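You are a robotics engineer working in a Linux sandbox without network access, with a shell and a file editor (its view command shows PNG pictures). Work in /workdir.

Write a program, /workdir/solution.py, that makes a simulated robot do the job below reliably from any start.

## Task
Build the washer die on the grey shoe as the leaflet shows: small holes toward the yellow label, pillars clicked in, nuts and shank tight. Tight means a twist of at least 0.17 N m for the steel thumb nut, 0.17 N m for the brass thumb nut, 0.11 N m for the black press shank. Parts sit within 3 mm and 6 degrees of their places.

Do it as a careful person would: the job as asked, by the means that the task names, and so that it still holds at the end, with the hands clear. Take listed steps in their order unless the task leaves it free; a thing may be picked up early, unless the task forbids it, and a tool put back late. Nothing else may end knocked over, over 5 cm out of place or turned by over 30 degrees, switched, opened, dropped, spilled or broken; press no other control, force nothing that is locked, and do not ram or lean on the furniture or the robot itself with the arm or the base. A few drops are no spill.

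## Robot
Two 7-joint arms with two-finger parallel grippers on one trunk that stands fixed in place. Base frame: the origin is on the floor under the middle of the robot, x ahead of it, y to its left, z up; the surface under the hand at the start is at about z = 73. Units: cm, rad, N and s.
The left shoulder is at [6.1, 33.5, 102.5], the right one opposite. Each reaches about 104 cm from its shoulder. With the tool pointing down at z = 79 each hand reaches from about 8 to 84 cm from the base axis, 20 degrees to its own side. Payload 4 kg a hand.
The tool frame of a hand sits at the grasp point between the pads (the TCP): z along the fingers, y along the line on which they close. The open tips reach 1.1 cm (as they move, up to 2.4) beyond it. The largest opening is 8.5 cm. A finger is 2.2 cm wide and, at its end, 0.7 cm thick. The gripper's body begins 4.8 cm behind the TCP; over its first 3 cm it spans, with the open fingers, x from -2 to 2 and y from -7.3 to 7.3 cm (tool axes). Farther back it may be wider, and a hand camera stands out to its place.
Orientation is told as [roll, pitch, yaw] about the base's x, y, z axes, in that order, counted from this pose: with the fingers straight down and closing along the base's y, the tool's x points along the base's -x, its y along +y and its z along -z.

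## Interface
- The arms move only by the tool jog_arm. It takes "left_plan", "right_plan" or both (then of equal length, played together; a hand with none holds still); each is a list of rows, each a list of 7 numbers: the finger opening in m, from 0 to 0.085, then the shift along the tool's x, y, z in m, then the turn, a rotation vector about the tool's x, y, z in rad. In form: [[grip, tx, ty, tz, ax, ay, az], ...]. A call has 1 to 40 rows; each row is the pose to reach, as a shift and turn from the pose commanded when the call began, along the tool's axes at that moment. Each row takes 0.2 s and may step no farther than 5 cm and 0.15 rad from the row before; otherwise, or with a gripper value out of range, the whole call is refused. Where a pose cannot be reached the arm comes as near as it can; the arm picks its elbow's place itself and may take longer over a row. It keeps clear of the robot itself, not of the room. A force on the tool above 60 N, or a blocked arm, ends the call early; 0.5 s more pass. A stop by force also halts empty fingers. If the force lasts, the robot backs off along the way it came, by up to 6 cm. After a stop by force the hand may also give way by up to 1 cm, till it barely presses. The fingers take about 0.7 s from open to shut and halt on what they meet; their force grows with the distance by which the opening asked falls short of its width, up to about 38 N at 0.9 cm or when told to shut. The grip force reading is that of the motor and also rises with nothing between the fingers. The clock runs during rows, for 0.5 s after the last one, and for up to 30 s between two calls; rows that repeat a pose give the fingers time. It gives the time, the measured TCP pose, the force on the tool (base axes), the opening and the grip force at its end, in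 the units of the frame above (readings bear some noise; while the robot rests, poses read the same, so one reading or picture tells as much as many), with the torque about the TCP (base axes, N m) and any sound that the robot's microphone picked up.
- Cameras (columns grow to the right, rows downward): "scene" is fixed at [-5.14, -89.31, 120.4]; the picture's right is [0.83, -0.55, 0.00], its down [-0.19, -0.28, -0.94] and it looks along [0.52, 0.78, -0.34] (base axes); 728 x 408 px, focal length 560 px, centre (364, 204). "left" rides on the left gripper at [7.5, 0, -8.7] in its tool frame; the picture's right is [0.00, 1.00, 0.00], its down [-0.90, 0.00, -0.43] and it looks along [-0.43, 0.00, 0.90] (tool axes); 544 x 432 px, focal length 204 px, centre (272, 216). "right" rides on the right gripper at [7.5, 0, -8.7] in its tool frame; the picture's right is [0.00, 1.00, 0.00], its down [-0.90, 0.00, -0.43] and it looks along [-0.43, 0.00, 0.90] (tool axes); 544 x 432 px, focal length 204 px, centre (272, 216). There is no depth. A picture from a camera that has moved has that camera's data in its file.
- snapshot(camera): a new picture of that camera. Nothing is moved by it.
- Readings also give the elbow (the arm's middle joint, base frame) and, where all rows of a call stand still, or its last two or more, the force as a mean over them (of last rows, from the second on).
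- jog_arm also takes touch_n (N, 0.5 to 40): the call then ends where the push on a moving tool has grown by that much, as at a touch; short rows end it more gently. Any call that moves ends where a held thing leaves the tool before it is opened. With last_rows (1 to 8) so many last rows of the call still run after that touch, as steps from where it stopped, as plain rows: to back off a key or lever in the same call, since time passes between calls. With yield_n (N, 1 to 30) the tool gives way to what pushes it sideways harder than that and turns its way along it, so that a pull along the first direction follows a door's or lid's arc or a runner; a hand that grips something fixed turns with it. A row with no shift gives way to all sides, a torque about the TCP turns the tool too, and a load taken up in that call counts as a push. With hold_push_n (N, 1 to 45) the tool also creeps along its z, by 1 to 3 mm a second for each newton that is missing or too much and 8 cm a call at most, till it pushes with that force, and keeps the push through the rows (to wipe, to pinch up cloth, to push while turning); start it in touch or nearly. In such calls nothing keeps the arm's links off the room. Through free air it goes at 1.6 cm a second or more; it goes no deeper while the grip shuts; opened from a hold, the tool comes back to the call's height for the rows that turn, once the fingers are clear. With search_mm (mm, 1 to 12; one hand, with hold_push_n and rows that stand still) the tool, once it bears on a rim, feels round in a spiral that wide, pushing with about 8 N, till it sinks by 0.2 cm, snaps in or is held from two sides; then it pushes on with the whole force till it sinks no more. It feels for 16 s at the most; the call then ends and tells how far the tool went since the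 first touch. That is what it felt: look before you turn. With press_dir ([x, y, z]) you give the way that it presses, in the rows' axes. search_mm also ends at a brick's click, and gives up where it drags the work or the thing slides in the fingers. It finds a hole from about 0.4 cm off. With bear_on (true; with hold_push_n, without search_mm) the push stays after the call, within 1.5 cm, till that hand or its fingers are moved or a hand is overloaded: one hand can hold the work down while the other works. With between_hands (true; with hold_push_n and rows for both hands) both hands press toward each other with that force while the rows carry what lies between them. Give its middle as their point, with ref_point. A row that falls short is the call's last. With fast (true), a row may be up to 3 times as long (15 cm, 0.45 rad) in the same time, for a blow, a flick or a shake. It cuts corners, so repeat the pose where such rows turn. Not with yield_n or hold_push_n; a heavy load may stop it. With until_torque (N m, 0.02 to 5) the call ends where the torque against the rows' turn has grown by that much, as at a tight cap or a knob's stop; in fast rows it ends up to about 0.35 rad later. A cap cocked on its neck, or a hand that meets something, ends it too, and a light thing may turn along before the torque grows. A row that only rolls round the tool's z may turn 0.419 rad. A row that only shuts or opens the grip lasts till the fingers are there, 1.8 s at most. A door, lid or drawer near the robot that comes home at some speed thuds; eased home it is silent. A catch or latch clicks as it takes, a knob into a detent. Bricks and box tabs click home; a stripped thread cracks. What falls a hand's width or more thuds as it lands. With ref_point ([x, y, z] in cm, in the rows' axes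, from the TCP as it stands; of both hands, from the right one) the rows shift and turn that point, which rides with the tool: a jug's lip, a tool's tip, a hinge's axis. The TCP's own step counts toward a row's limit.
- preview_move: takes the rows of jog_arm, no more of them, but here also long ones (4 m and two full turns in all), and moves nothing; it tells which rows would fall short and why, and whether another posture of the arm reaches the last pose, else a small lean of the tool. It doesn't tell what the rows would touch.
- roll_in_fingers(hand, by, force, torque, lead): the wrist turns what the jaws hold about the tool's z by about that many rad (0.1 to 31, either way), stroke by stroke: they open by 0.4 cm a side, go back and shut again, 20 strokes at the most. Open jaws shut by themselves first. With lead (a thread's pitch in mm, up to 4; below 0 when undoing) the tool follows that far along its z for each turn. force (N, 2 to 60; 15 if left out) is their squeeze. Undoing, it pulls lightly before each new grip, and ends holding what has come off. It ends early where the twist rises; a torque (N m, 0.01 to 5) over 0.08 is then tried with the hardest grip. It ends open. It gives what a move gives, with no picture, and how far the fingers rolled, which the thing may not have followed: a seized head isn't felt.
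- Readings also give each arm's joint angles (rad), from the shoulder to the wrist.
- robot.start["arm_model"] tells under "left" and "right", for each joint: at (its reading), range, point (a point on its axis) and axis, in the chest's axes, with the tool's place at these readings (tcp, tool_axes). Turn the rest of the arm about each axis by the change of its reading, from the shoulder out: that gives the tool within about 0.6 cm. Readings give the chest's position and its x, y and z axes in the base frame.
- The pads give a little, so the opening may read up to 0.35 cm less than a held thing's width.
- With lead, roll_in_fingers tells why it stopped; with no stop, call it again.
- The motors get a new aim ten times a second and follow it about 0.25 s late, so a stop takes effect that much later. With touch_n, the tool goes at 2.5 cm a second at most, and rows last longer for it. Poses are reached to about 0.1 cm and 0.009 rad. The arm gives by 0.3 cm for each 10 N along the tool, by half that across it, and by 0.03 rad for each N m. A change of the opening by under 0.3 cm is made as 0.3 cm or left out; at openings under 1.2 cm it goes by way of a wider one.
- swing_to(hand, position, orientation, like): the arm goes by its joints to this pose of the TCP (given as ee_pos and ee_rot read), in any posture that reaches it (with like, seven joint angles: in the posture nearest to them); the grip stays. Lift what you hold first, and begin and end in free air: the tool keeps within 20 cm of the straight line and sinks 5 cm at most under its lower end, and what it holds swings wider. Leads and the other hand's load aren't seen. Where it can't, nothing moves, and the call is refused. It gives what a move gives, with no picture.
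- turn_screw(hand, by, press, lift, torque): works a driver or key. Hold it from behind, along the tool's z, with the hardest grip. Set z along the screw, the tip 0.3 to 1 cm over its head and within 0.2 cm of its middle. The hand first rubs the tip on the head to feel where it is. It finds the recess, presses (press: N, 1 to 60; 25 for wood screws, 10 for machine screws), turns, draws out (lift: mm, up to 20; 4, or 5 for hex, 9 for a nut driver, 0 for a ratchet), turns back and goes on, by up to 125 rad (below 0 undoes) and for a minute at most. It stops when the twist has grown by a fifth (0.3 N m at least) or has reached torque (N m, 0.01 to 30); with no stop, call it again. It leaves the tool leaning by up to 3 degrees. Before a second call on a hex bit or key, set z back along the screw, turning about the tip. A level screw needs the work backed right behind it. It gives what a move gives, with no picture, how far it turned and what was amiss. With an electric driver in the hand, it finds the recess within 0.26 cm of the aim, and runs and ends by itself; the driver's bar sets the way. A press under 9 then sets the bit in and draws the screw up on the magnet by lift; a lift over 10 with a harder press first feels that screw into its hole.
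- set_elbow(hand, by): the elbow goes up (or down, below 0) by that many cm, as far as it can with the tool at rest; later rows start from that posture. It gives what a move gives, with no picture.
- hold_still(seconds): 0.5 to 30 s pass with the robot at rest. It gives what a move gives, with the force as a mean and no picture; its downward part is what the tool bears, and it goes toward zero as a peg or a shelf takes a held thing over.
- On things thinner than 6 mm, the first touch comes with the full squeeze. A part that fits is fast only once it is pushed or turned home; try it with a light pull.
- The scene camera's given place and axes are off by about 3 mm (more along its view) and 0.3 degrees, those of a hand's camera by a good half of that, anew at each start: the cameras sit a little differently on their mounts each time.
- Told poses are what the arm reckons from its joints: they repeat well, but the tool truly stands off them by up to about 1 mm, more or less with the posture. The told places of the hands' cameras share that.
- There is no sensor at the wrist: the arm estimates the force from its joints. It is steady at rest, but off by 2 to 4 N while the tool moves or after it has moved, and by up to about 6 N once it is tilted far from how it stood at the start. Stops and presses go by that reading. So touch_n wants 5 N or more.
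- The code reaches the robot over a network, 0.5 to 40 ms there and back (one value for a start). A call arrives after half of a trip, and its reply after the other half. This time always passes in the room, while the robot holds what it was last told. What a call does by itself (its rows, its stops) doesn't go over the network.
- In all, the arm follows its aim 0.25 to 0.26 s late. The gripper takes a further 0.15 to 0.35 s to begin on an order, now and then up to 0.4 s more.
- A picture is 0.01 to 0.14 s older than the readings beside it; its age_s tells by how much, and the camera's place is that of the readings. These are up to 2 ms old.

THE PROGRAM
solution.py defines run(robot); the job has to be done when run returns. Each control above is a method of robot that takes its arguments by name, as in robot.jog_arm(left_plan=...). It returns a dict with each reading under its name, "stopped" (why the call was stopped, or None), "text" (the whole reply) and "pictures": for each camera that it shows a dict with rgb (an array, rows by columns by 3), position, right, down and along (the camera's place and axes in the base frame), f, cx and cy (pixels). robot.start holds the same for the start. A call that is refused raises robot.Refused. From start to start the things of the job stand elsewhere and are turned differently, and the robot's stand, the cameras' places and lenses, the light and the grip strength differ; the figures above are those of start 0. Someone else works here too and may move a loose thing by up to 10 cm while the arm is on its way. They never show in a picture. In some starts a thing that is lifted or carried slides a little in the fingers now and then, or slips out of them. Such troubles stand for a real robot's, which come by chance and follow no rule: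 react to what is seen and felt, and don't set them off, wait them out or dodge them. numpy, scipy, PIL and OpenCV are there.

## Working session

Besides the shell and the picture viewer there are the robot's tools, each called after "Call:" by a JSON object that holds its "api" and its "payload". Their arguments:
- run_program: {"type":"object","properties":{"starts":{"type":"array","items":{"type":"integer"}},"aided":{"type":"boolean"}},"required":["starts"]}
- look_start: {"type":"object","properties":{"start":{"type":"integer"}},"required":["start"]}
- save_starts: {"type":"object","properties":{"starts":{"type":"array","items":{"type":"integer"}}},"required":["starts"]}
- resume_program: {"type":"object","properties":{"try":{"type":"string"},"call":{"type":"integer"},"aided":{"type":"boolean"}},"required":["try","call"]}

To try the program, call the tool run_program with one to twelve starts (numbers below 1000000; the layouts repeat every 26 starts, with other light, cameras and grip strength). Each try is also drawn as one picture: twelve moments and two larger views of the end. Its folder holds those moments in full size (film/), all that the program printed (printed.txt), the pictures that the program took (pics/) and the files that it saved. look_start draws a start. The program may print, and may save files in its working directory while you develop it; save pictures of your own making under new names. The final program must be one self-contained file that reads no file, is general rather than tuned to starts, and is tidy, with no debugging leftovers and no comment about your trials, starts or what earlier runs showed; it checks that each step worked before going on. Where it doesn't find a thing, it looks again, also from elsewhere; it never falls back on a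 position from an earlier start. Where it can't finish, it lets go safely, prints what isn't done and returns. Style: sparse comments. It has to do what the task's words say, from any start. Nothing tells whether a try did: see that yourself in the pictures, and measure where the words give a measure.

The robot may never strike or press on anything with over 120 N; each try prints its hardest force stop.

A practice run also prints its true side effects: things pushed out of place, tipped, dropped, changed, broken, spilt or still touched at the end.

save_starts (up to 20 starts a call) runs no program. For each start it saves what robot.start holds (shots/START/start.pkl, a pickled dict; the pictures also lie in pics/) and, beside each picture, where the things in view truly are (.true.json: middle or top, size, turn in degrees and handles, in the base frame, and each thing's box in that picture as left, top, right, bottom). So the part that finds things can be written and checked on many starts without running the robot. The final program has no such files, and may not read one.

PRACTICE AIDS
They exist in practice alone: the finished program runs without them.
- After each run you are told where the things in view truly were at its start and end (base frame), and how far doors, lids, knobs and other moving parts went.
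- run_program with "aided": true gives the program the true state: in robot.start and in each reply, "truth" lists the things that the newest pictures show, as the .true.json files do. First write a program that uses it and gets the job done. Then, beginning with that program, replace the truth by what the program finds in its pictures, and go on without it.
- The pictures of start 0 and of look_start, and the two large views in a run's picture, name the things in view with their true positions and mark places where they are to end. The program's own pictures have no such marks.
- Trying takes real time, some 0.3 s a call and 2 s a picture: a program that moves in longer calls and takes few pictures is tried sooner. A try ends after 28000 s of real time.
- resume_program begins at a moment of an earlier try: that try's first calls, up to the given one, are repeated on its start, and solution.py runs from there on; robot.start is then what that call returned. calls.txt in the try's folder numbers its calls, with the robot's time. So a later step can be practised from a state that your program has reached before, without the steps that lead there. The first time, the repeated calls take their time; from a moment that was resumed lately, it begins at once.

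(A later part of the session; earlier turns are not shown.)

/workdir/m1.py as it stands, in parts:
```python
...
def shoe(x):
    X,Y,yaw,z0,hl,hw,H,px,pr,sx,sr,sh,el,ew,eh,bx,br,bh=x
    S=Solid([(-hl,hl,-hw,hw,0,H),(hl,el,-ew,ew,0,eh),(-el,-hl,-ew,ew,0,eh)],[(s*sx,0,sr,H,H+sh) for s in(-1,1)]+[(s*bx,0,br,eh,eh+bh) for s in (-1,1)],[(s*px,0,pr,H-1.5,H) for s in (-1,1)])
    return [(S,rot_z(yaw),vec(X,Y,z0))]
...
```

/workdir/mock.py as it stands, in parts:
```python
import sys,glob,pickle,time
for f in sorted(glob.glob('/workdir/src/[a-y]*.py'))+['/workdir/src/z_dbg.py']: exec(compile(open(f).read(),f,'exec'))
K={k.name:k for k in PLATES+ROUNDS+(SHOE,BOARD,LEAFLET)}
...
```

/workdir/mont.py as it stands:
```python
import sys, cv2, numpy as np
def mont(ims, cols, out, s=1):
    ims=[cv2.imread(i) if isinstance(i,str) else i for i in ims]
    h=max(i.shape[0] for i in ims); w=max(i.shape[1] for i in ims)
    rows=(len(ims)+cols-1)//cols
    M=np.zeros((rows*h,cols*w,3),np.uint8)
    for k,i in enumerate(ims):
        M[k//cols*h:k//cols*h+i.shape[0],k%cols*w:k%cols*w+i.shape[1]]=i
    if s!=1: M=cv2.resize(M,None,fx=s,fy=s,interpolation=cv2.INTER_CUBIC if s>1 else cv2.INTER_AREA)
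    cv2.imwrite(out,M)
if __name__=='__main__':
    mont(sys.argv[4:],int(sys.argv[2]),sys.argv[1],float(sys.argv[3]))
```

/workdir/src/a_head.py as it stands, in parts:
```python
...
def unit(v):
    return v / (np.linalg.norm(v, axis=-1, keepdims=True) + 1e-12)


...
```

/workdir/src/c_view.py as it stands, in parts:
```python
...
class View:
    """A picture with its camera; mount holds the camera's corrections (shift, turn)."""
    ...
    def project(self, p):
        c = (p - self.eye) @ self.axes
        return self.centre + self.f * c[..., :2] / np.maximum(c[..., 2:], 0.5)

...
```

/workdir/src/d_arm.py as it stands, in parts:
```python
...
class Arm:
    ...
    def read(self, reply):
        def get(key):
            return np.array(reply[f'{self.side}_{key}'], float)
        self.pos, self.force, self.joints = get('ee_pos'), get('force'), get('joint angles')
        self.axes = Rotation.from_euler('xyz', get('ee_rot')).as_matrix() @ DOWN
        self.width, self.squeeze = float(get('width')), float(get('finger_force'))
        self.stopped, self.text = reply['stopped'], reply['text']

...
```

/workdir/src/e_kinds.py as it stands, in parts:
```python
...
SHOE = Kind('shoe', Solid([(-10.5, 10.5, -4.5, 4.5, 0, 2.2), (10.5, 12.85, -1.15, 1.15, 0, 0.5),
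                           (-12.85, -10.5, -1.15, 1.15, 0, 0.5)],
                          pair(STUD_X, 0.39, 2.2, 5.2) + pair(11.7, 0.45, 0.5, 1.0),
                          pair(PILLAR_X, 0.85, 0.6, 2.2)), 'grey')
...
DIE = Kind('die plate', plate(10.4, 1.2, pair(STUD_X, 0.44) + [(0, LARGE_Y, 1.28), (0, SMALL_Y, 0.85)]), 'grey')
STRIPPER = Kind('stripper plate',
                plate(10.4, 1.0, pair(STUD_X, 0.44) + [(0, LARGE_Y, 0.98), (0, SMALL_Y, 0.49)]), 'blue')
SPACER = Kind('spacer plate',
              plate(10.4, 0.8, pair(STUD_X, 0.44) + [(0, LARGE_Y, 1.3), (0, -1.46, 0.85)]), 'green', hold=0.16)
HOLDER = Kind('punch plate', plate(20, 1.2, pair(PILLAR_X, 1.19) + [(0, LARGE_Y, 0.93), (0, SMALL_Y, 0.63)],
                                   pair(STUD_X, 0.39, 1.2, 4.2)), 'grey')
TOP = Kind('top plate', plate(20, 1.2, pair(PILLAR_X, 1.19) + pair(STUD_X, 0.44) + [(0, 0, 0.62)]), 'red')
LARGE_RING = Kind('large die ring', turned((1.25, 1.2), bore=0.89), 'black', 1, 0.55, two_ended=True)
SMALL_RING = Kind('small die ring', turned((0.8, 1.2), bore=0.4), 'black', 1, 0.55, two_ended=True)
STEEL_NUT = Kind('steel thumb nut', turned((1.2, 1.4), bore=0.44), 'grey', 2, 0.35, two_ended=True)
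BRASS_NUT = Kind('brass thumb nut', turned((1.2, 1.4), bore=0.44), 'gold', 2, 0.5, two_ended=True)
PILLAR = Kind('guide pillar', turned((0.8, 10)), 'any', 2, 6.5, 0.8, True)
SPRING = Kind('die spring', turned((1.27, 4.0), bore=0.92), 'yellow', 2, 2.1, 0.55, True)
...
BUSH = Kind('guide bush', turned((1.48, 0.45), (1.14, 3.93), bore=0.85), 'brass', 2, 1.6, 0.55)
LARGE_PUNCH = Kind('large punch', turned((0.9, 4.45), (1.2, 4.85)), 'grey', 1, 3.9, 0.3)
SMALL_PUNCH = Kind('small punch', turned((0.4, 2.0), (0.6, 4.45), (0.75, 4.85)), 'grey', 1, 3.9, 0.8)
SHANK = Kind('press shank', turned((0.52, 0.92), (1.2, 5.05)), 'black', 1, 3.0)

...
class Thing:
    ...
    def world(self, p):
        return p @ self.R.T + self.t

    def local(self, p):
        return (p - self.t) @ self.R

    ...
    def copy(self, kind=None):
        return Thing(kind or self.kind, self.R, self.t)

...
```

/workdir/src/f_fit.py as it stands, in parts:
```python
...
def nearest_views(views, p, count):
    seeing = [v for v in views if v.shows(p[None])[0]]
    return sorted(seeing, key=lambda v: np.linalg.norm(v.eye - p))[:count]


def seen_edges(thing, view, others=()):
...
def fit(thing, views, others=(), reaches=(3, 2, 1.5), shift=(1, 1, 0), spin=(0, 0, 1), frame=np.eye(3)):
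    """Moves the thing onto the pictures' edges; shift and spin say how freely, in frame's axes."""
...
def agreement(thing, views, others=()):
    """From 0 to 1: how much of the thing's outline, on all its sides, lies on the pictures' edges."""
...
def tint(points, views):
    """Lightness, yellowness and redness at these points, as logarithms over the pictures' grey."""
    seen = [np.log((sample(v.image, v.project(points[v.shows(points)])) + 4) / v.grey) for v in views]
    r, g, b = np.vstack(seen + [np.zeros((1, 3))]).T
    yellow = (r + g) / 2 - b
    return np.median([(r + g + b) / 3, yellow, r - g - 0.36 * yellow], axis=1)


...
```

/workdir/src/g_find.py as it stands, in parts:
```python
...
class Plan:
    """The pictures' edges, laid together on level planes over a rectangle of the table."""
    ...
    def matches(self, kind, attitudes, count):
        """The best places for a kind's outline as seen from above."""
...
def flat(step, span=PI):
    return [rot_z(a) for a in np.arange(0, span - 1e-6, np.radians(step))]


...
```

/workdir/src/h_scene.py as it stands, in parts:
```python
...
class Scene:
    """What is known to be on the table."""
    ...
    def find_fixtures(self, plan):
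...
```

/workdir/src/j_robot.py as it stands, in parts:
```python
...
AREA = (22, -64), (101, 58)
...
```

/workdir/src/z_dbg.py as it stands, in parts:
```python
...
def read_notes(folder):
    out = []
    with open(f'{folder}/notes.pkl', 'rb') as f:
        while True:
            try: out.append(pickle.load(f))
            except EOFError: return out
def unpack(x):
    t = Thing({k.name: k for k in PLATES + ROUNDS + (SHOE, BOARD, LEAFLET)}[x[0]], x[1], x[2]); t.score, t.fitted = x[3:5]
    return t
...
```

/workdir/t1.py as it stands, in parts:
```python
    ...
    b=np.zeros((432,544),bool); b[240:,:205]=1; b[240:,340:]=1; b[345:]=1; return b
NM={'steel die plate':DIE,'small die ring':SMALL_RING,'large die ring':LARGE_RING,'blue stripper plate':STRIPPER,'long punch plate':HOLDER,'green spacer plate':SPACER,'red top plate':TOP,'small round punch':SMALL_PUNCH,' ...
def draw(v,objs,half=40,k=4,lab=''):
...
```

```bash
cd /workdir && cat > an.py <<'EOF'
import sys,glob,pickle,time
for f in sorted(glob.glob('/workdir/src/[a-y]*.py'))+['/workdir/src/z_dbg.py']: exec(compile(open(f).read(),f,'exec'))
from mont import mont
from PIL import Image
NM={'steel die plate':DIE,'small die ring':SMALL_RING,'large die ring':LARGE_RING,'blue stripper plate':STRIPPER,'long punch plate':HOLDER,'green spacer plate':SPACER,'red top plate':TOP,'small round punch':SMALL_PUNCH,'large round punch':LARGE_PUNCH,'yellow die spring':SPRING,'brass guide bush':BUSH,'steel thumb nut':STEEL_NUT,'brass thumb nut':BRASS_NUT,'guide pillar':PILLAR,'black press shank':SHANK,'press shank':SHANK}
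class Run:
    def __init__(s,name):
        s.dir=f'/workdir/runs/{name}'; s.notes=read_notes(s.dir); s.vn={x[1]:x for x in s.notes if x[0]=='view'}
        s.files=sorted(glob.glob(s.dir+'/pics/*.png')); s.files=[f for f in s.files if not os.path.basename(f).startswith('000')]
        s.order=sorted(s.vn)
    def view(s,n,mount,blind=True):
        x=s.vn[n]; pic=dict(x[4]); pic['rgb']=np.array(Image.open(s.files[s.order.index(n)]).convert('RGB'))
        rows,columns=np.indices(pic['rgb'].shape[:2])
        v=View(pic,mount,((rows>240)&(np.abs(columns-pic['cx'])>8*x[3]-1))|(rows>345) if blind else None); v.n=n
        return v
    def truth(s,n,thing):
        T=[t for t in s.vn[n][5] or [] if NM.get(t['name']) is thing.kind]
        return min(T,key=lambda t:np.linalg.norm(t['centre']-thing.middle)) if T else None
def draw(v,objs,half=40,k=4,lab='',at=None,others=()):
    uv0=v.project(objs[0].middle if at is None else at); M=np.array([[k,0,-k*(uv0[0]-half)],[0,k,-k*(uv0[1]-half)]])
    im=cv2.warpAffine(v.rgb[...,::-1].copy(),M,(int(2*half*k),int(2*half*k)),flags=cv2.INTER_CUBIC)
    for o,c in zip(objs,[(255,0,255),(0,255,0),(255,255,0),(0,255,255)]*9):
        for q in v.project(seen_edges(o,v,others)[0])@M[:,:2].T+M[:,2]: cv2.circle(im,(int(round(q[0])),int(round(q[1]))),1,c,-1)
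    cv2.putText(im,lab,(2,12),0,.45,(0,255,0)); return im
EOF
cat > a1.py <<'EOF'
from an import *
for name in sys.argv[1:]:
    r=Run(name); print(name,len(r.files),len(r.vn),r.files[:2])
    for x in r.notes:
        if x[0] in('hold','pick','seated','stuck'):
            th=unpack(x[6] if x[0] in('hold','stuck') else x[7]); t=r.truth(x[1],th)
            if t and x[0]!='pick': print(x[0][:4],x[1],x[2][0],th.kind.name[:14].ljust(14),'err',t['centre']-th.middle,'tilt',t.get('tilt'),'dyaw %.1f'%((t['yaw']-np.degrees(th.yaw)+90)%180-90) if not th.kind.round else '', 'lean %.2f'%np.arccos(-x[4][2,2]) if x[0]=='hold' else '')
print(r.vn[r.order[-1]][5][0])
EOF
python3 a1.py 009_start8 009_start0; python3 a1.py 009_start9 | head -12
```

```text
009_start8 129 129 ['/workdir/runs/009_start8/pics/006_left.png', '/workdir/runs/009_start8/pics/008_left.png']
hold 121 l die plate      err [-0.04 -0.02  0.  ] tilt 0 dyaw 0.0 lean 0.00
seat 128 l die plate      err [-0.05 -0.04  0.  ] tilt 0 dyaw -0.0 
hold 145 r large die ring err [ 0.01 -0.09  0.01] tilt 0  lean 0.68
hold 161 r large die ring err [-0.05  0.06  0.02] tilt 0  lean 0.01
seat 168 r large die ring err [-0.05  0.06 -0.  ] tilt 0  
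hold 183 r small die ring err [-0.11  0.02  0.05] tilt 0  lean 0.25
hold 198 r small die ring err [-0.    0.03  0.04] tilt 0  lean 0.00
seat 206 r small die ring err [-0.05  0.07  0.  ] tilt 0  
hold 234 l stripper plate err [ 0.04 -0.03  0.05] tilt 0 dyaw 0.1 lean 0.00
seat 241 l stripper plate err [-0.05 -0.04  0.  ] tilt 0 dyaw -0.0 
hold 253 r steel thumb nu err [-0.01 -0.01  0.03] tilt 1  lean 0.01
seat 264 r steel thumb nu err [-0.05 -0.04 -0.  ] tilt 0  
hold 276 r steel thumb nu err [14.21  6.95  1.42] tilt 0  lean 0.25
hold 291 r steel thumb nu err [-0.03  7.95 -3.23] tilt 0  lean 0.00
seat 302 r steel thumb nu err [-0.06  7.96  0.  ] tilt 0  
hold 314 r guide pillar   err [-0.05 -0.32 -0.02] tilt 0  lean 0.25
stuc 328 r guide pillar   err [-0.06 -0.27  0.05] tilt 0  
hold 334 r guide pillar   err [0.25 0.   0.02] tilt 1  lean 0.25
hold 349 r guide pillar   err [-0.09  0.09 -0.03] tilt 1  lean 0.00
seat 363 r guide pillar   err [-0.06 -0.03  0.  ] tilt 0  
hold 374 r guide pillar   err [ -0.04 -16.02  -4.15] tilt 0  lean 0.25
seat 387 r guide pillar   err [ -0.05 -16.03  -0.  ] tilt 0  
hold 397 r die spring     err [-0.01  0.09 -0.01] tilt 0  lean 0.25
seat 403 r die spring     err [-0.05  0.06 -0.  ] tilt 0  
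hold 413 r die spring     err [-0.06 -0.01  0.03] tilt 0  lean 0.25
seat 420 r die spring     err [-0.06 -0.04  0.  ] tilt 0  
hold 430 r guide bush     err [-0.06 -0.07 -0.  ] tilt 0  lean 0.00
seat 436 r guide bush     err [-0.06 -0.04  0.04] tilt 0  
hold 448 r guide bush     err [0.06 0.05 0.01] tilt 0  lean 0.25
hold 467 l guide bush     err [-0.04 -0.01 -0.01] tilt 0  lean 0.01
seat 474 l guide bush     err [-0.05 -0.04  0.03] tilt 0  
hold 485 l punch plate    err [ 0.01 -0.    0.01] tilt 0 dyaw -0.2 lean 0.20
hold 501 l punch plate    err [-0.06  0.03  0.03] tilt 0 dyaw 0.1 lean 0.00
seat 508 l punch plate    err [-0.05 -0.04  0.2 ] tilt 0 dyaw -0.0 
hold 524 r large punch    err [-0.01  0.13  0.03] tilt 0  lean 0.50
hold 539 r large punch    err [-0.01 -0.    0.05] tilt 0  lean 0.00
seat 545 r large punch    err [-0.05  0.06  0.52] tilt 0  
hold 557 r small punch    err [-0.   -0.04 -0.03] tilt 1  lean 0.00
seat 563 r small punch    err [0.05 0.07 0.53] tilt 0  
hold 575 r spacer plate   err [-0.07  0.06  0.06] tilt 0 dyaw -0.2 lean 0.00
seat 582 r spacer plate   err [0.05 0.06 0.2 ] tilt 0 dyaw -0.0 
hold 595 l top plate      err [ 0.04 -0.02  0.01] tilt 0 dyaw -0.1 lean 0.01
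seat 602 l top plate      err [0.05 0.06 0.2 ] tilt 0 dyaw -0.0 
hold 614 l brass thumb nu err [ -0.44 -56.13 -13.23] tilt 0  lean 0.00
seat 631 l brass thumb nu err [ -0.45 -56.14  -9.8 ] tilt 0  
hold 644 r brass thumb nu err [-0.09  0.04 -0.  ] tilt 0  lean 0.00
seat 661 r brass thumb nu err [-0.16  0.06  0.2 ] tilt 0  
009_start0 88 88 ['/workdir/runs/009_start0/pics/006_left.png', '/workdir/runs/009_start0/pics/008_left.png']
hold 119 r die plate      err [ 0.08 -0.01 -0.03] tilt 0 dyaw 0.2 lean 0.00
seat 126 r die plate      err [-0.01  0.09  0.  ] tilt 0 dyaw 0.0 
hold 139 r large die ring err [-0.02  0.    0.01] tilt 1  lean 0.00
seat 147 r large die ring err [-0.01 -0.01  0.  ] tilt 0  
hold 160 r small die ring err [ 0.06 -0.02  0.05] tilt 0  lean 0.00
seat 168 r small die ring err [-0.01  0.09  0.9 ] tilt 24  
hold 182 l stripper plate err [ 0.01 -0.    0.02] tilt 0 dyaw -0.1 lean 0.00
seat 199 l stripper plate err [ 0.09 -0.01  0.4 ] tilt 2 dyaw 0.0 
hold 211 r steel thumb nu err [ 0.01  0.05 -0.02] tilt 0  lean 0.00
seat 222 r steel thumb nu err [-0.01 -0.01  0.  ] tilt 0  
hold 248 r steel thumb nu err [ 0.01  8.   -3.26] tilt 0  lean 0.00
seat 259 r steel thumb nu err [-0.01  7.99  0.  ] tilt 0  
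hold 271 r guide pillar   err [ 12.8  -26.98  -3.81] tilt 0  lean 0.00
seat 284 r guide pillar   err [ 12.79 -27.01   0.3 ] tilt 0  
hold 295 r guide pillar   err [ 0.18 -0.09 -0.03] tilt 0  lean 0.00
seat 308 r guide pillar   err [-0.01 -0.01  0.  ] tilt 0  
hold 319 r die spring     err [ 0.   -0.02  0.02] tilt 0  lean 0.00
seat 326 r die spring     err [-0.01 -0.01 -0.  ] tilt 0  
hold 338 r die spring     err [-0.06  0.11 -0.02] tilt 0  lean 0.00
seat 345 r die spring     err [-0.11  0.09  0.  ] tilt 0  
hold 358 r guide bush     err [ 0.01 -0.06  0.03] tilt 0  lean 0.00
seat 364 r guide bush     err [-0.01 -0.01  0.03] tilt 0  
hold 379 l guide bush     err [ 0.09 -0.02  0.04] tilt 1  lean 0.00
seat 385 l guide bush     err [-0.01 -0.01  0.04] tilt 0  
hold 395 l punch plate    err [ 0.   -0.09 -0.02] tilt 0 dyaw 0.4 lean 0.00
stuc 410 l punch plate    err [-0.03 -0.01  0.06] tilt 5 dyaw 0.1 
{'name': 'steel die plate', 'centre': [57.2, -0.9, 75.8], 'size': [10.4, 5.4, 1.2], 'yaw': -90.0, 'tilt': 0, 'foot_top_z': [75.2, 76.4]}
009_start9 80 80 ['/workdir/runs/009_start9/pics/005_left.png', '/workdir/runs/009_start9/pics/007_left.png']
hold 122 l die plate      err [-0.02  0.11 -0.  ] tilt 0 dyaw -0.3 lean 0.00
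seat 129 l die plate      err [-0.08  0.08 -0.  ] tilt 0 dyaw -0.1 
hold 143 r large die ring err [-0.13 -0.09  0.06] tilt 0  lean 0.00
seat 151 r large die ring err [-0.18 -0.22  0.6 ] tilt 35  
hold 164 r small die ring err [-0.11 -0.05  0.01] tilt 0  lean 0.00
seat 175 r small die ring err [-1.28 -0.51  1.2 ] tilt 0  
hold 185 r stripper plate err [-0.13  0.   -0.02] tilt 1 dyaw 0.2 lean 0.00
stuc 199 r stripper plate err [-0.12 -0.35  0.01] tilt 8 dyaw 0.4 
hold 204 r stripper plate err [-0.35 -0.33 -0.02] tilt 5 dyaw 0.0 lean 0.00
hold 221 r stripper plate err [-0.09 -0.05 -0.04] tilt 0 dyaw -0.2 lean 0.00
stuc 235 r stripper plate err [-0.07 -0.05 -0.03] tilt 2 dyaw 0.0 
```

```bash
cd /workdir && sed -n '/MOVE <punch plate/,$p' runs/009_start0/log.txt | cut -c1-250 | sed -n 10,30p; sed -n '/MOVE <large die ring/,/MOVE <stripper/p' runs/009_start9/log.txt | cut -c1-260 | grep -E "touch|hold_push|look|lowered|search"; sed -n '/MOVE <large die ring/,/MOVE <steel/p' runs/009_start0/log.txt | cut -c1-260 | grep -E "touch|hold_push|look|lowered|search"; grep -v "^    #" runs/009_start1/log.txt
```

```text
    #392 2065s l jog_a  [68.66 28.41 77.73] F [ 0.9 -0.3 -5. ] w 5.4 37.4 
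    #393 2069s l jog_a  [68.66 28.38 87.79] F [ 0.2  0.1 -4.5] w 5.4 38.2 
    #394 2076s l swing  [57.2  -0.99 88.3 ] F [ 1.2  0.6 -2.9] w 5.4 37.9 
    #395 look left [57.23  6.29 97.01]
    #396 2079s l jog_a  [57.17 -0.94 86.31] F [ 0.1 -0.5 -4. ] w 5.4 37.9 
    #397 2089s l jog_a {'touch_n': 6} [57.2  -0.92 83.61] F [ 0.4 -0.3 -4. ] w 5.4 37.9 stopped in row 13 (left hand): touch
    #398 2095s l jog_a {'touch_n': 6} [57.21 -0.9  83.44] F [ 1.1 -1.  -4. ] w 5.4 37.9 stopped in row 4 (left hand): touch
    #399 2102s l jog_a {'touch_n': 6} [57.24 -0.94 83.39] F [ 0.1 -0.3 -2.8] w 5.4 37.7 stopped in row 3 (left hand): touch
  lowered: left 1.61 xy [0.03 0.03]
    #400 2147s l jog_a {'hold_push_n': 10, 'search_mm': 4} [57.14 -0.92 83.11] F [ 2.3 -1.4 -2.1] w 5.4 37.8 the left tool went since the first touch: [-0.11, 0.01, -0.18] | stopped in row 3 (left hand): it sank and bears again, or is held from two s
  searched: left 1.33 xy [-0.07  0.05]
    #401 2152s l jog_a {'touch_n': 6} [57.14 -0.92 83.1 ] F [ 1.8 -0.8 -1.9] w 5.4 37.6 stopped in row 3 (left hand): touch
    #402 2157s l jog_a {'touch_n': 6} [57.14 -0.92 83.1 ] F [ 1.5 -0.6 -1.9] w 5.4 37.8 stopped in row 3 (left hand): touch
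  lowered: left 1.32 xy [-0.07  0.05]
    #403 2237s l jog_a {'hold_push_n': 10, 'search_mm': 4} [57.25 -0.84 82.95] F [ -5.1 -11.1   5.7] w 5.4 37.8 the left tool went since the first touch: [0.09, 0.06, -0.15]
  searched: left 1.17 xy [0.04 0.13]
    #404 2242s l jog_a {'touch_n': 6} [57.25 -0.85 82.96] F [ 0.8  0.1 -1.3] w 5.4 38.3 stopped in row 3 (left hand): touch
    #405 2249s l jog_a {'touch_n': 6} [57.25 -0.85 82.96] F [ 0.8 -0.1 -2.5] w 5.4 38.5 stopped in row 3 (left hand): touch
  lowered: left 1.18 xy [0.04 0.12]
    #406 2288s l jog_a {'hold_push_n': 10, 'search_mm': 4} [57.11 -0.87 82.94] F [ 1.6 -0.7 -2.3] w 5.4 38.0 the left tool went since the first touch: [-0.13, 0.0, 0.0] | stopped in row 3 (left hand): it sank and bears again, or is held from two side
  searched: left 1.16 xy [-0.1  0.1]
    #135 look right [73.37 -0.52 91.02]
    #137 441s r jog_a {'touch_n': 6} [66.34 -2.32 75.89] F [-0.9  0.5  0.4] w 4.32 0.0 
    #143 look right [58.18 -3.35 90.49]
    #145 466s r jog_a {'touch_n': 6} [58.17  4.01 79.29] F [-0.8  1.1  0.2] w 2.41 34.9 stopped in row 4 (right hand): touch
    #146 468s r jog_a {'touch_n': 6} [58.19  4.02 79.28] F [-2.3 -0.1  5.9] w 2.41 34.7 
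  lowered: left 1.16 xy [0.01 0.04]
    #147 492s r jog_a {'hold_push_n': 10, 'search_mm': 4} [58.04  3.83 78.94] F [ 0.8  0.5 -0.5] w 2.41 34.7 the right tool went since the first touch: [-0.16, -0.21, -0.35] | stopped in row 3 (right hand): it sank and bears again, or is held from two sides; t
  searched: left 0.82 xy [-0.14 -0.15]
    #151 look right [57.75 -3.57 91.16]
    #155 look right [ 73.4  -34.74  92.02]
    #157 510s r jog_a {'touch_n': 6} [ 66.11 -34.66  76.83] F [ 0.6  0.6 -0.8] w 3.46 0.0 
    #164 look right [55.88 -3.19 90.36]
    #166 543s r jog_a {'touch_n': 6} [55.83  4.12 79.53] F [-2.1  0.3  0.5] w 1.55 35.0 stopped in row 4 (right hand): touch
    #167 548s r jog_a {'touch_n': 6} [55.72  4.15 79.33] F [-3.2  0.4  2. ] w 1.55 35.0 stopped in row 3 (right hand): touch
    #168 552s r jog_a {'touch_n': 6} [55.72  4.15 79.34] F [-3.6  1.2  1.3] w 1.55 34.5 stopped in row 2 (right hand): touch
  lowered: left 1.21 xy [-0.16  0.09]
    #169 608s r jog_a {'hold_push_n': 10, 'search_mm': 4} [54.68  3.69 79.22] F [ 2.8 -2.6  8.5] w 1.55 34.8 the right tool went since the first touch: [-1.04, -0.44, -0.1]
  searched: left 1.09 xy [-1.2  -0.37]
    #170 610s r jog_a {'touch_n': 6} [54.68  3.7  79.22] F [ 1.  -4.2 13.5] w 1.55 35.1 
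  lowered: left 1.09 xy [-1.2  -0.36]
    #171 657s r jog_a {'hold_push_n': 10, 'search_mm': 4} [54.71  3.59 79.18] F [0.1 1.1 8.2] w 1.55 35.1 the right tool went since the first touch: [0.01, -0.12, -0.04]
  searched: left 1.05 xy [-1.17 -0.47]
    #175 look right [54.4  -3.78 90.84]
    #130 look right [ 73.21 -41.07  92.26]
    #132 403s r jog_a {'touch_n': 6} [ 65.63 -40.99  76.81] F [ 1.4 -1.4  1.5] w 4.31 0.1 
    #139 look right [63.48 -6.42 90.77]
    #141 426s r jog_a {'touch_n': 6} [58.2  -0.95 79.29] F [ 2.9 -0.6  0.6] w 2.44 37.9 stopped in row 4 (right hand): touch
    #142 429s r jog_a {'touch_n': 6} [58.17 -0.95 79.28] F [ 2.9 -0.6  0.5] w 2.44 38.5 stopped in row 2 (right hand): touch
  lowered: left 1.17 xy [0.06 0.04]
    #143 456s r jog_a {'hold_push_n': 10, 'search_mm': 4} [57.96 -1.03 78.8 ] F [3.2 0.7 1.5] w 2.44 37.8 the right tool went since the first touch: [-0.17, -0.08, -0.38] | stopped in row 3 (right hand): it sank and bears again, or is held from two sides; the 
  searched: left 0.69 xy [-0.15 -0.04]
    #147 look right [63.34 -6.44 91.46]
    #151 look right [ 64.73 -55.87  91.35]
    #153 472s r jog_a {'touch_n': 6} [ 70.13 -50.39  75.98] F [2.6 0.6 0.1] w 3.39 0.0 
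    #160 look right [63.16 -2.92 90.8 ]
    #162 495s r jog_a {'touch_n': 6} [55.79 -0.99 79.36] F [1.7 0.9 0.6] w 1.57 37.0 stopped in row 4 (right hand): touch
    #163 498s r jog_a {'touch_n': 6} [55.79 -0.98 79.36] F [1.6 1.1 0.2] w 1.57 37.9 stopped in row 2 (right hand): touch
  lowered: left 1.19 xy [0.01 0.  ]
    #164 532s r jog_a {'hold_push_n': 10, 'search_mm': 4} [55.63 -0.8  78.97] F [ 4.   1.3 -0.3] w 1.57 37.7 the right tool went since the first touch: [-0.16, 0.17, -0.38] | stopped in row 3 (right hand): it sank and bears again, or is held from two sides; th
  searched: left 0.8 xy [-0.15  0.18]
    #168 look right [62.93 -2.71 91.61]
    #174 look left [55.85 19.37 90.41]
    #176 563s l jog_a {'touch_n': 6} [56.46 26.68 75.19] F [0.  0.5 0.3] w 7.25 0.1 
    #182 look left [57.21  6.33 91.55]
    #184 611s l jog_a {'touch_n': 6} [57.26 -0.98 79.45] F [ 0.5  0.5 -1.2] w 5.4 37.6 stopped in row 9 (left hand): touch
    #185 613s l jog_a {'touch_n': 6} [57.26 -0.97 79.44] F [ 0.4  0.4 -1.2] w 5.4 37.8 stopped in row 3 (left hand): touch
  lowered: left 0.87 xy [0.05 0.02]
    #186 637s l jog_a {'hold_push_n': 10, 'search_mm': 4} [57.16 -0.9  79.38] F [ 2.2 -0.1 -1.2] w 5.4 38.1 the left tool went since the first touch: [-0.11, 0.06, -0.02] | stopped in row 3 (left hand): it sank and bears again, or is held from two sides; the c
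  searched: left 0.81 xy [-0.05  0.09]
    #187 641s l jog_a {'touch_n': 6} [57.17 -0.9  79.38] F [ 1.9  0.3 -1.6] w 5.4 37.5 stopped in row 4 (left hand): touch
    #188 645s l jog_a {'touch_n': 6} [57.18 -0.9  79.38] F [ 1.6  0.5 -1.8] w 5.4 37.8 stopped in row 3 (left hand): touch
  lowered: left 0.81 xy [-0.03  0.09]
    #189 683s l jog_a {'hold_push_n': 10, 'search_mm': 4} [57.26 -1.02 79.08] F [ 0.4 -0.2 -1.2] w 5.4 38.3 the left tool went since the first touch: [0.09, -0.1, -0.29] | stopped in row 3 (left hand): it sank and bears again, or is held from two sides; the co
  searched: left 0.51 xy [ 0.05 -0.03]
    #190 687s l jog_a {'touch_n': 6} [57.26 -1.02 79.08] F [ 0.4  0.1 -1.6] w 5.4 37.6 stopped in row 3 (left hand): touch
    #191 690s l jog_a {'touch_n': 6} [57.26 -1.02 79.08] F [ 0.5  0.3 -1.7] w 5.4 38.3 stopped in row 3 (left hand): touch
  lowered: left 0.51 xy [ 0.05 -0.03]
    #192 717s l jog_a {'hold_push_n': 10, 'search_mm': 4} [57.24 -1.   79.04] F [ 2.5 -1.1 -0.8] w 5.4 37.3 the left tool went since the first touch: [-0.01, 0.02, -0.04] | stopped in row 3 (left hand): it sank and bears again, or is held from two sides; the c
  searched: left 0.47 xy [ 0.03 -0.01]
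    #193 721s l jog_a {'touch_n': 6} [57.24 -1.   79.04] F [ 1.8 -1.1 -1.3] w 5.4 37.5 stopped in row 4 (left hand): touch
    #194 724s l jog_a {'touch_n': 6} [57.24 -1.   79.04] F [ 1.6 -1.  -1.4] w 5.4 38.0 stopped in row 4 (left hand): touch
  lowered: left 0.47 xy [ 0.03 -0.01]
    #195 787s l jog_a {'hold_push_n': 10, 'search_mm': 4} [57.23 -0.9  78.83] F [0.7 0.2 7.5] w 5.4 38.1 the left tool went since the first touch: [-0.03, 0.08, -0.19]
  searched: left 0.26 xy [0.02 0.09]
    #199 look left [57.02  6.57 90.68]
```

```bash
cd /workdir && cat > a2.py <<'EOF'
from an import *
ims=[]
for name,ns in (('009_start9',(143,151,164,175)),('009_start0',(160,168,395,410)),('009_start8',(253,314,430,539,557,614,688,700))):
    r=Run(name)
    for x in r.notes:
        if x[0] in('hold','seated','stuck') and min(abs(x[1]-n) for n in ns)<3:
            th=unpack(x[6] if x[0] in('hold','stuck') else x[7]); v=r.view(x[1],x[5],False)
            im=draw(v,[th],52,3.6,f'{name[-6:]} {x[0]} {x[1]}',th.t) ; ims.append(im)
mont(ims,4,'v/a.png')
EOF
python3 a2.py
```

```text
(no output)
```

View /workdir/v/a.png

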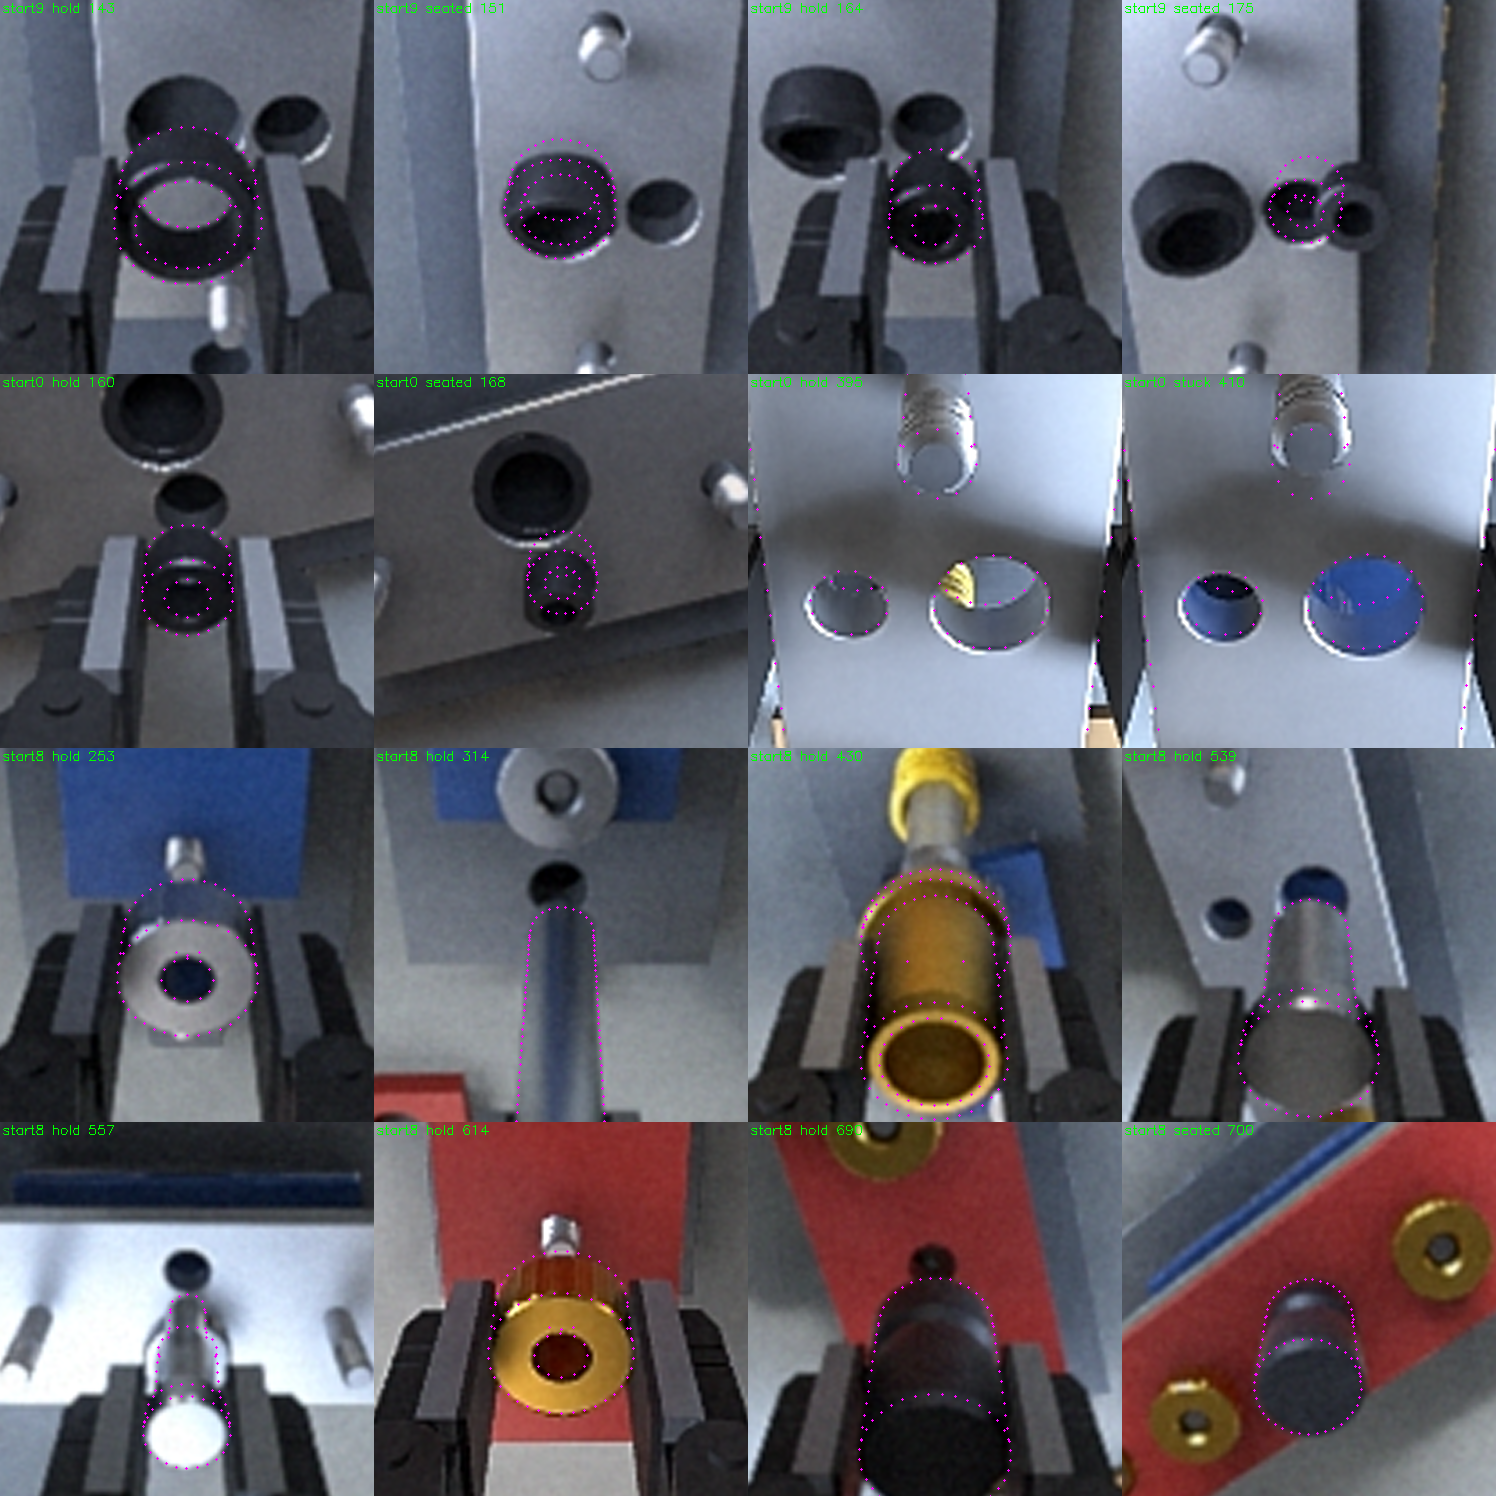

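```bash
cd /workdir && cat > a3.py <<'EOF'
from an import *
r=Run('009_start0')
for n in (395,410):
    print(n,[(t['name'][:18],t['centre'],t['tilt'],t['size'],t['foot_top_z']) for t in r.vn[n][5] if any(k in t['name'] for k in('bush','spring','punch plate','pillar'))])
r8=Run('009_start8')
for t in r8.vn[r8.order[-1]][5]: print(t)
ims=[cv2.imread(r.files[r.order.index(410)])]
ims.append(cv2.resize(cv2.imread(sorted(glob.glob(r.dir+'/film/*'))[-2])[120:320,200:460],(544,432),interpolation=cv2.INTER_CUBIC))
r=Run('009_start1'); M={'left':np.zeros(6),'right':np.zeros(6)}
V=[r.view(n,M[r.vn[n][2]]) for n in r.order]; print(len(V))
V=V[:len(V)//2]
S=Scene(); print(S.find_fixtures(Plan(V,*AREA)),S.things)
for side in (-1,1):
    face=S.shoe.world(np.array([(x,4.5*side,z) for x in range(-4,5) for z in (.6,1.1,1.6)]))
    facing=[v for v in V if side*unit(S.shoe.local(v.eye)-(0,4.5*side,1))[1]>.25]
    near=nearest_views(facing,face[13],4); print(side,[(v.eye,tint(face,[v])) for v in near])
    ims+=[cv2.resize(draw(v,[S.shoe],80,3),(544,432)) for v in near[:2]]
mont(ims,3,'v/a.png')
EOF
python3 a3.py
```

```text
395 [('long punch plate', [57.2, -1.1, 88.2], 0, [20.0, 5.4, 4.2], [86.1, 90.3]), ('yellow die spring', [57.2, -8.9, 77.2], 0, [2.6, 2.6, 4.0], [75.2, 79.2]), ('brass guide bush', [57.2, 7.0, 81.2], 0, [3.0, 3.0, 4.0], [79.2, 83.1]), ('yellow die spring', [57.3, 7.0, 77.2], 0, [2.6, 2.6, 4.0], [75.2, 79.2]), ('brass guide bush', [57.2, -9.0, 81.2], 0, [3.0, 3.0, 4.0], [79.2, 83.1]), ('guide pillar', [57.2, -9.0, 78.6], 0, [1.6, 1.6, 10.0], [73.6, 83.6])]
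410 [('long punch plate', [57.2, -0.9, 82.9], 5, [20.0, 5.4, 4.2], [79.9, 85.9]), ('yellow die spring', [57.2, -8.9, 77.2], 0, [2.6, 2.6, 4.0], [75.2, 79.2]), ('brass guide bush', [57.2, 7.0, 81.2], 0, [3.0, 3.0, 4.0], [79.2, 83.1]), ('yellow die spring', [57.2, 7.0, 77.2], 0, [2.6, 2.6, 4.0], [75.2, 79.2]), ('brass guide bush', [57.2, -9.0, 81.2], 1, [3.0, 3.0, 4.0], [79.2, 83.2]), ('guide pillar', [57.2, -9.0, 78.6], 0, [1.6, 1.6, 10.0], [73.6, 83.6])]
{'name': 'steel die plate', 'centre': [62.2, -0.9, 75.8], 'size': [10.4, 5.4, 1.2], 'yaw': -90.0, 'tilt': 0, 'foot_top_z': [75.2, 76.4]}
{'name': 'small die ring', 'centre': [60.8, -0.9, 75.8], 'size': [1.6, 1.6, 1.2], 'yaw': -39.0, 'tilt': 0, 'foot_top_z': [75.2, 76.4]}
{'name': 'large die ring', 'centre': [63.2, -1.0, 75.8], 'size': [2.5, 2.5, 1.2], 'yaw': 13.0, 'tilt': 0, 'foot_top_z': [75.2, 76.4]}
{'name': 'blue stripper plate', 'centre': [62.2, -1.0, 76.9], 'size': [10.4, 5.4, 1.0], 'yaw': -90.0, 'tilt': 0, 'foot_top_z': [76.4, 77.4]}
{'name': 'long punch plate', 'centre': [62.1, -1.0, 81.9], 'size': [20.0, 5.4, 4.2], 'yaw': -90.0, 'tilt': 0, 'foot_top_z': [79.8, 84.0]}
{'name': 'green spacer plate', 'centre': [62.2, -1.0, 81.4], 'size': [10.4, 5.4, 0.8], 'yaw': -90.0, 'tilt': 0, 'foot_top_z': [81.0, 81.8]}
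{'name': 'red top plate', 'centre': [62.2, -1.0, 82.4], 'size': [20.0, 5.4, 1.2], 'yaw': -90.0, 'tilt': 0, 'foot_top_z': [81.8, 83.0]}
{'name': 'small round punch', 'centre': [60.8, -1.1, 79.3], 'size': [1.5, 1.5, 4.9], 'yaw': 11.0, 'tilt': 0, 'foot_top_z': [76.9, 81.8]}
{'name': 'large round punch', 'centre': [63.1, -1.1, 79.3], 'size': [2.4, 2.4, 4.9], 'yaw': 39.0, 'tilt': 0, 'foot_top_z': [76.9, 81.8]}
{'name': 'yellow die spring', 'centre': [62.2, -9.0, 77.2], 'size': [2.6, 2.6, 4.0], 'yaw': 33.0, 'tilt': 0, 'foot_top_z': [75.2, 79.2]}
{'name': 'brass guide bush', 'centre': [62.2, -9.0, 81.2], 'size': [3.0, 3.0, 4.0], 'yaw': -46.0, 'tilt': 0, 'foot_top_z': [79.2, 83.1]}
{'name': 'yellow die spring', 'centre': [62.2, 7.1, 77.2], 'size': [2.6, 2.6, 4.0], 'yaw': -111.0, 'tilt': 0, 'foot_top_z': [75.2, 79.2]}
{'name': 'brass guide bush', 'centre': [62.2, 7.0, 81.2], 'size': [3.0, 3.0, 4.0], 'yaw': 56.0, 'tilt': 0, 'foot_top_z': [79.2, 83.1]}
{'name': 'steel thumb nut', 'centre': [62.2, 3.0, 78.1], 'size': [2.4, 2.4, 1.4], 'yaw': 104.0, 'tilt': 0, 'foot_top_z': [77.4, 78.8]}
{'name': 'brass thumb nut', 'centre': [62.1, -5.0, 83.7], 'size': [2.4, 2.4, 1.4], 'yaw': 12.0, 'tilt': 0, 'foot_top_z': [83.0, 84.4]}
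{'name': 'guide pillar', 'centre': [62.2, -9.0, 78.6], 'size': [1.6, 1.6, 10.0], 'yaw': 91.0, 'tilt': 0, 'foot_top_z': [73.6, 83.6]}
49
False [<board [ 61.61 -20.61  74.35] tilt 0 yaw -89.9 s 0.47>]Traceback (most recent call last):
  File "/workdir/a3.py", line 14, in <module>
    face=S.shoe.world(np.array([(x,4.5*side,z) for x in range(-4,5) for z in (.6,1.1,1.6)]))
         ^^^^^^^^^^^^
AttributeError: 'NoneType' object has no attribute 'world'
```

View /workdir/v/a.png

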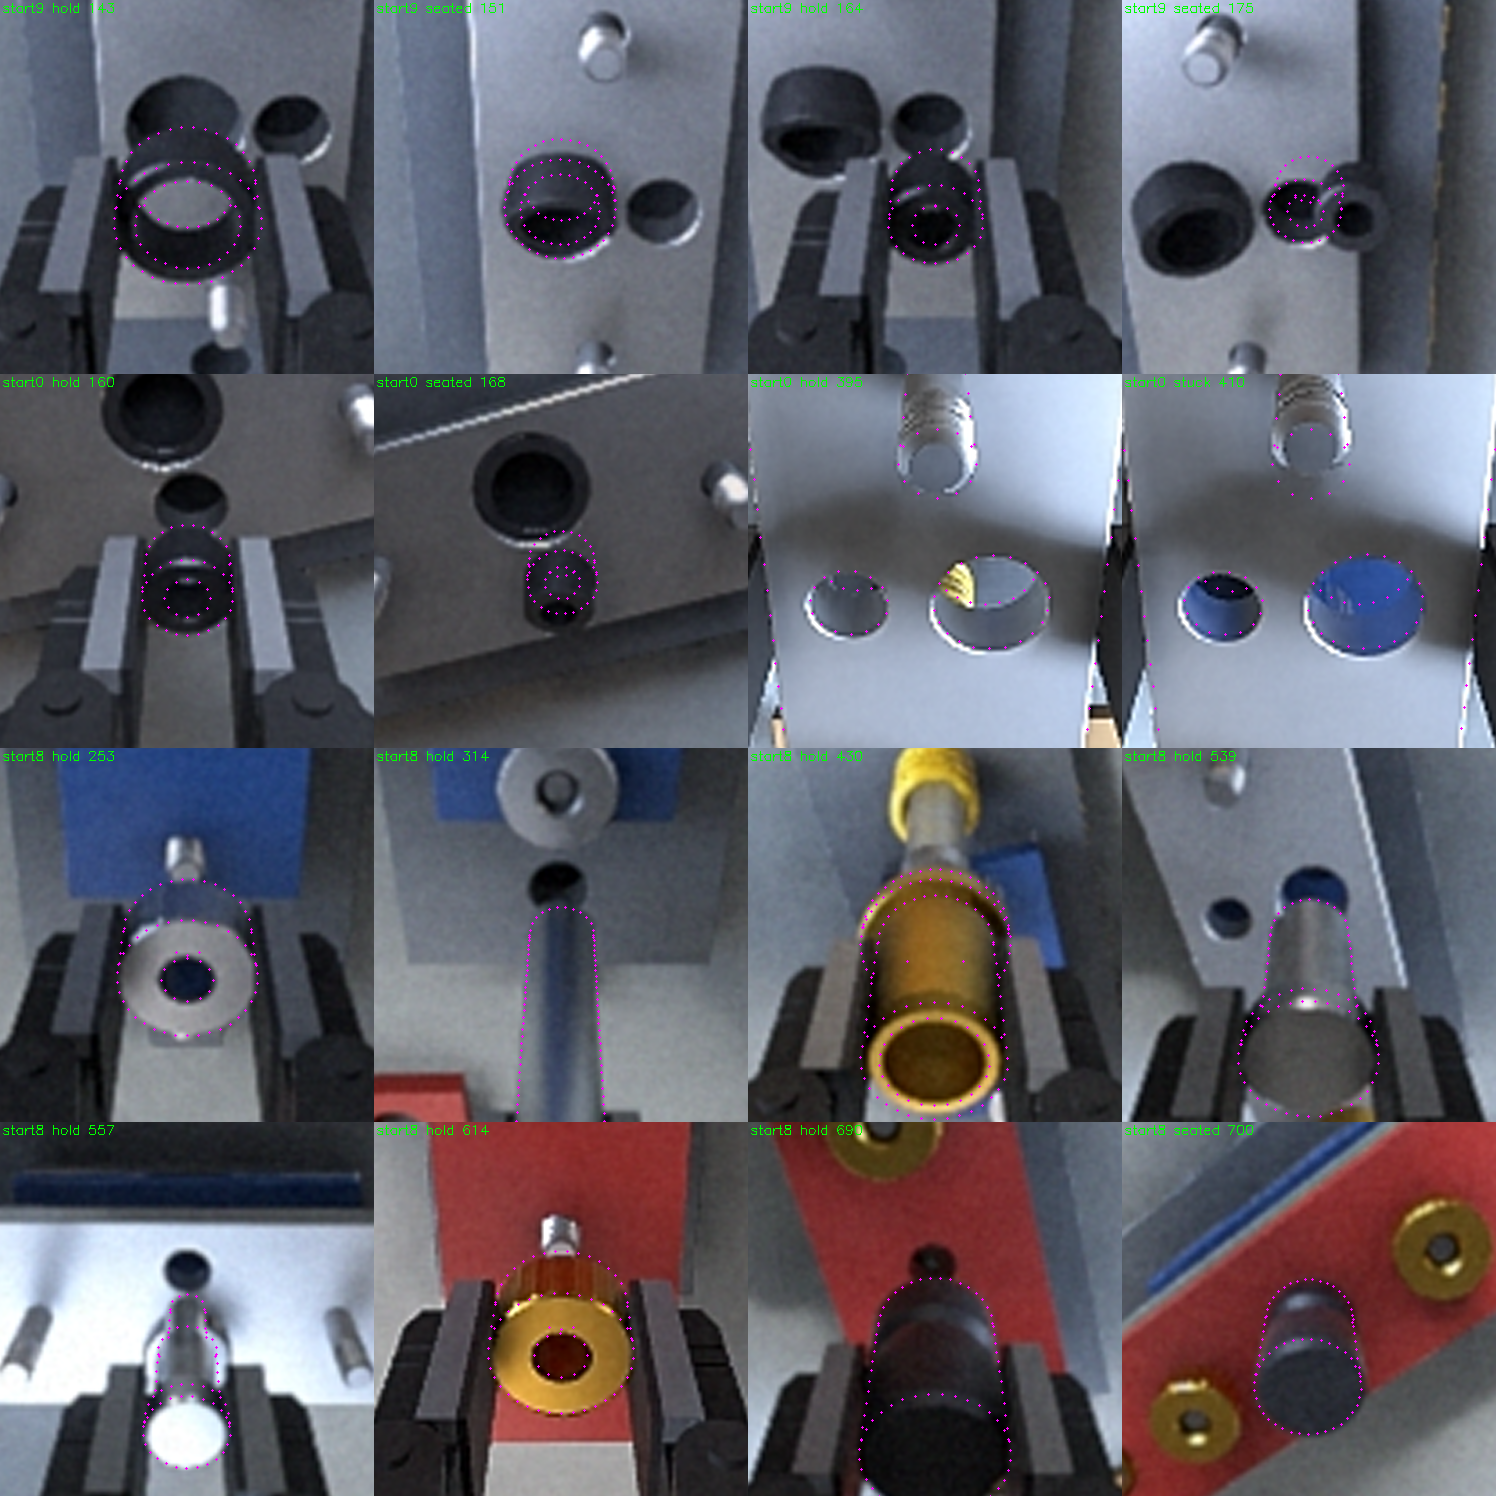

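```bash
cd /workdir && cat > a3.py <<'EOF'
from an import *
r=Run('009_start1'); M={'left':np.zeros(6),'right':np.zeros(6)}
V=[r.view(n,M[r.vn[n][2]]) for n in r.order]
V=V[:len(V)//2]; P=Plan(V,*AREA); ims=[]
for t in P.matches(SHOE,flat(3),5):
    t0=t.copy(); near=nearest_views(V,t.world(t.solid.middle*(1,1,0)),8)
    fit(t,near,reaches=(4,3,2)); print(t0,t,agreement(t,near),[round(agreement(t,[v]),2) for v in near], [round(agreement(fit(t.copy(),[v],reaches=(4,3,2)),[v]),2) for v in near])
    if len(ims)<6: ims+=[draw(v,[t],120,2) for v in near[:6]]
mont(ims,3,'v/a.png')
EOF
python3 a3.py
```

```text
<shoe [56.81  9.06 75.6 ] tilt 0 yaw 90.0 s 0.00> <shoe [56.7   9.08 75.6 ] tilt 0 yaw 90.2 s 0.00> 0.2476478315609626 [np.float64(0.03), np.float64(0.64), np.float64(0.03), np.float64(0.64), np.float64(0.07), np.float64(0.05), np.float64(0.18), np.float64(0.48)] [np.float64(0.52), np.float64(0.64), np.float64(0.06), np.float64(0.64), np.float64(0.09), np.float64(0.36), np.float64(0.22), np.float64(0.53)]
<shoe [72.31 38.31 75.6 ] tilt 0 yaw 87.0 s 0.00> <shoe [72.5  38.35 75.6 ] tilt 0 yaw 87.3 s 0.00> 0.13197049989033066 [np.float64(0.11), np.float64(0.12), np.float64(0.17), np.float64(0.15), np.float64(0.13), np.float64(0.01), np.float64(0.08)] [np.float64(0.12), np.float64(0.14), np.float64(0.17), np.float64(0.16), np.float64(0.15), np.float64(0.04), np.float64(0.13)]
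<shoe [ 46.06 -60.69  75.6 ] tilt 0 yaw 0.0 s 0.00> <shoe [ 46.14 -60.62  75.6 ] tilt 0 yaw 0.0 s 0.00> 0.10278320156646756 [np.float64(0.18), np.float64(0.22), np.float64(-0.07), np.float64(0.04), np.float64(-0.26)] [np.float64(0.19), np.float64(0.25), np.float64(-0.07), np.float64(0.07), np.float64(-0.04)]
<shoe [58.81 37.31 75.6 ] tilt 0 yaw 111.0 s 0.00> <shoe [58.84 37.33 75.6 ] tilt 0 yaw 111.3 s 0.00> 0.1533952386453588 [np.float64(0.13), np.float64(0.11), np.float64(0.16), np.float64(0.12), np.float64(0.1), np.float64(0.16), np.float64(0.14), np.float64(0.12)] [np.float64(0.14), np.float64(0.11), np.float64(0.18), np.float64(0.11), np.float64(0.09), np.float64(0.21), np.float64(0.17), np.float64(0.16)]
<shoe [ 44.31 -60.69  75.6 ] tilt 0 yaw 0.0 s 0.00> <shoe [ 44.26 -60.63  75.6 ] tilt 0 yaw 0.2 s 0.00> 0.07757500636020181 [np.float64(0.19), np.float64(0.17), np.float64(-0.09), np.float64(-0.04), np.float64(-0.19)] [np.float64(0.21), np.float64(0.2), np.float64(0.08), np.float64(0.01), np.float64(0.04)]
```

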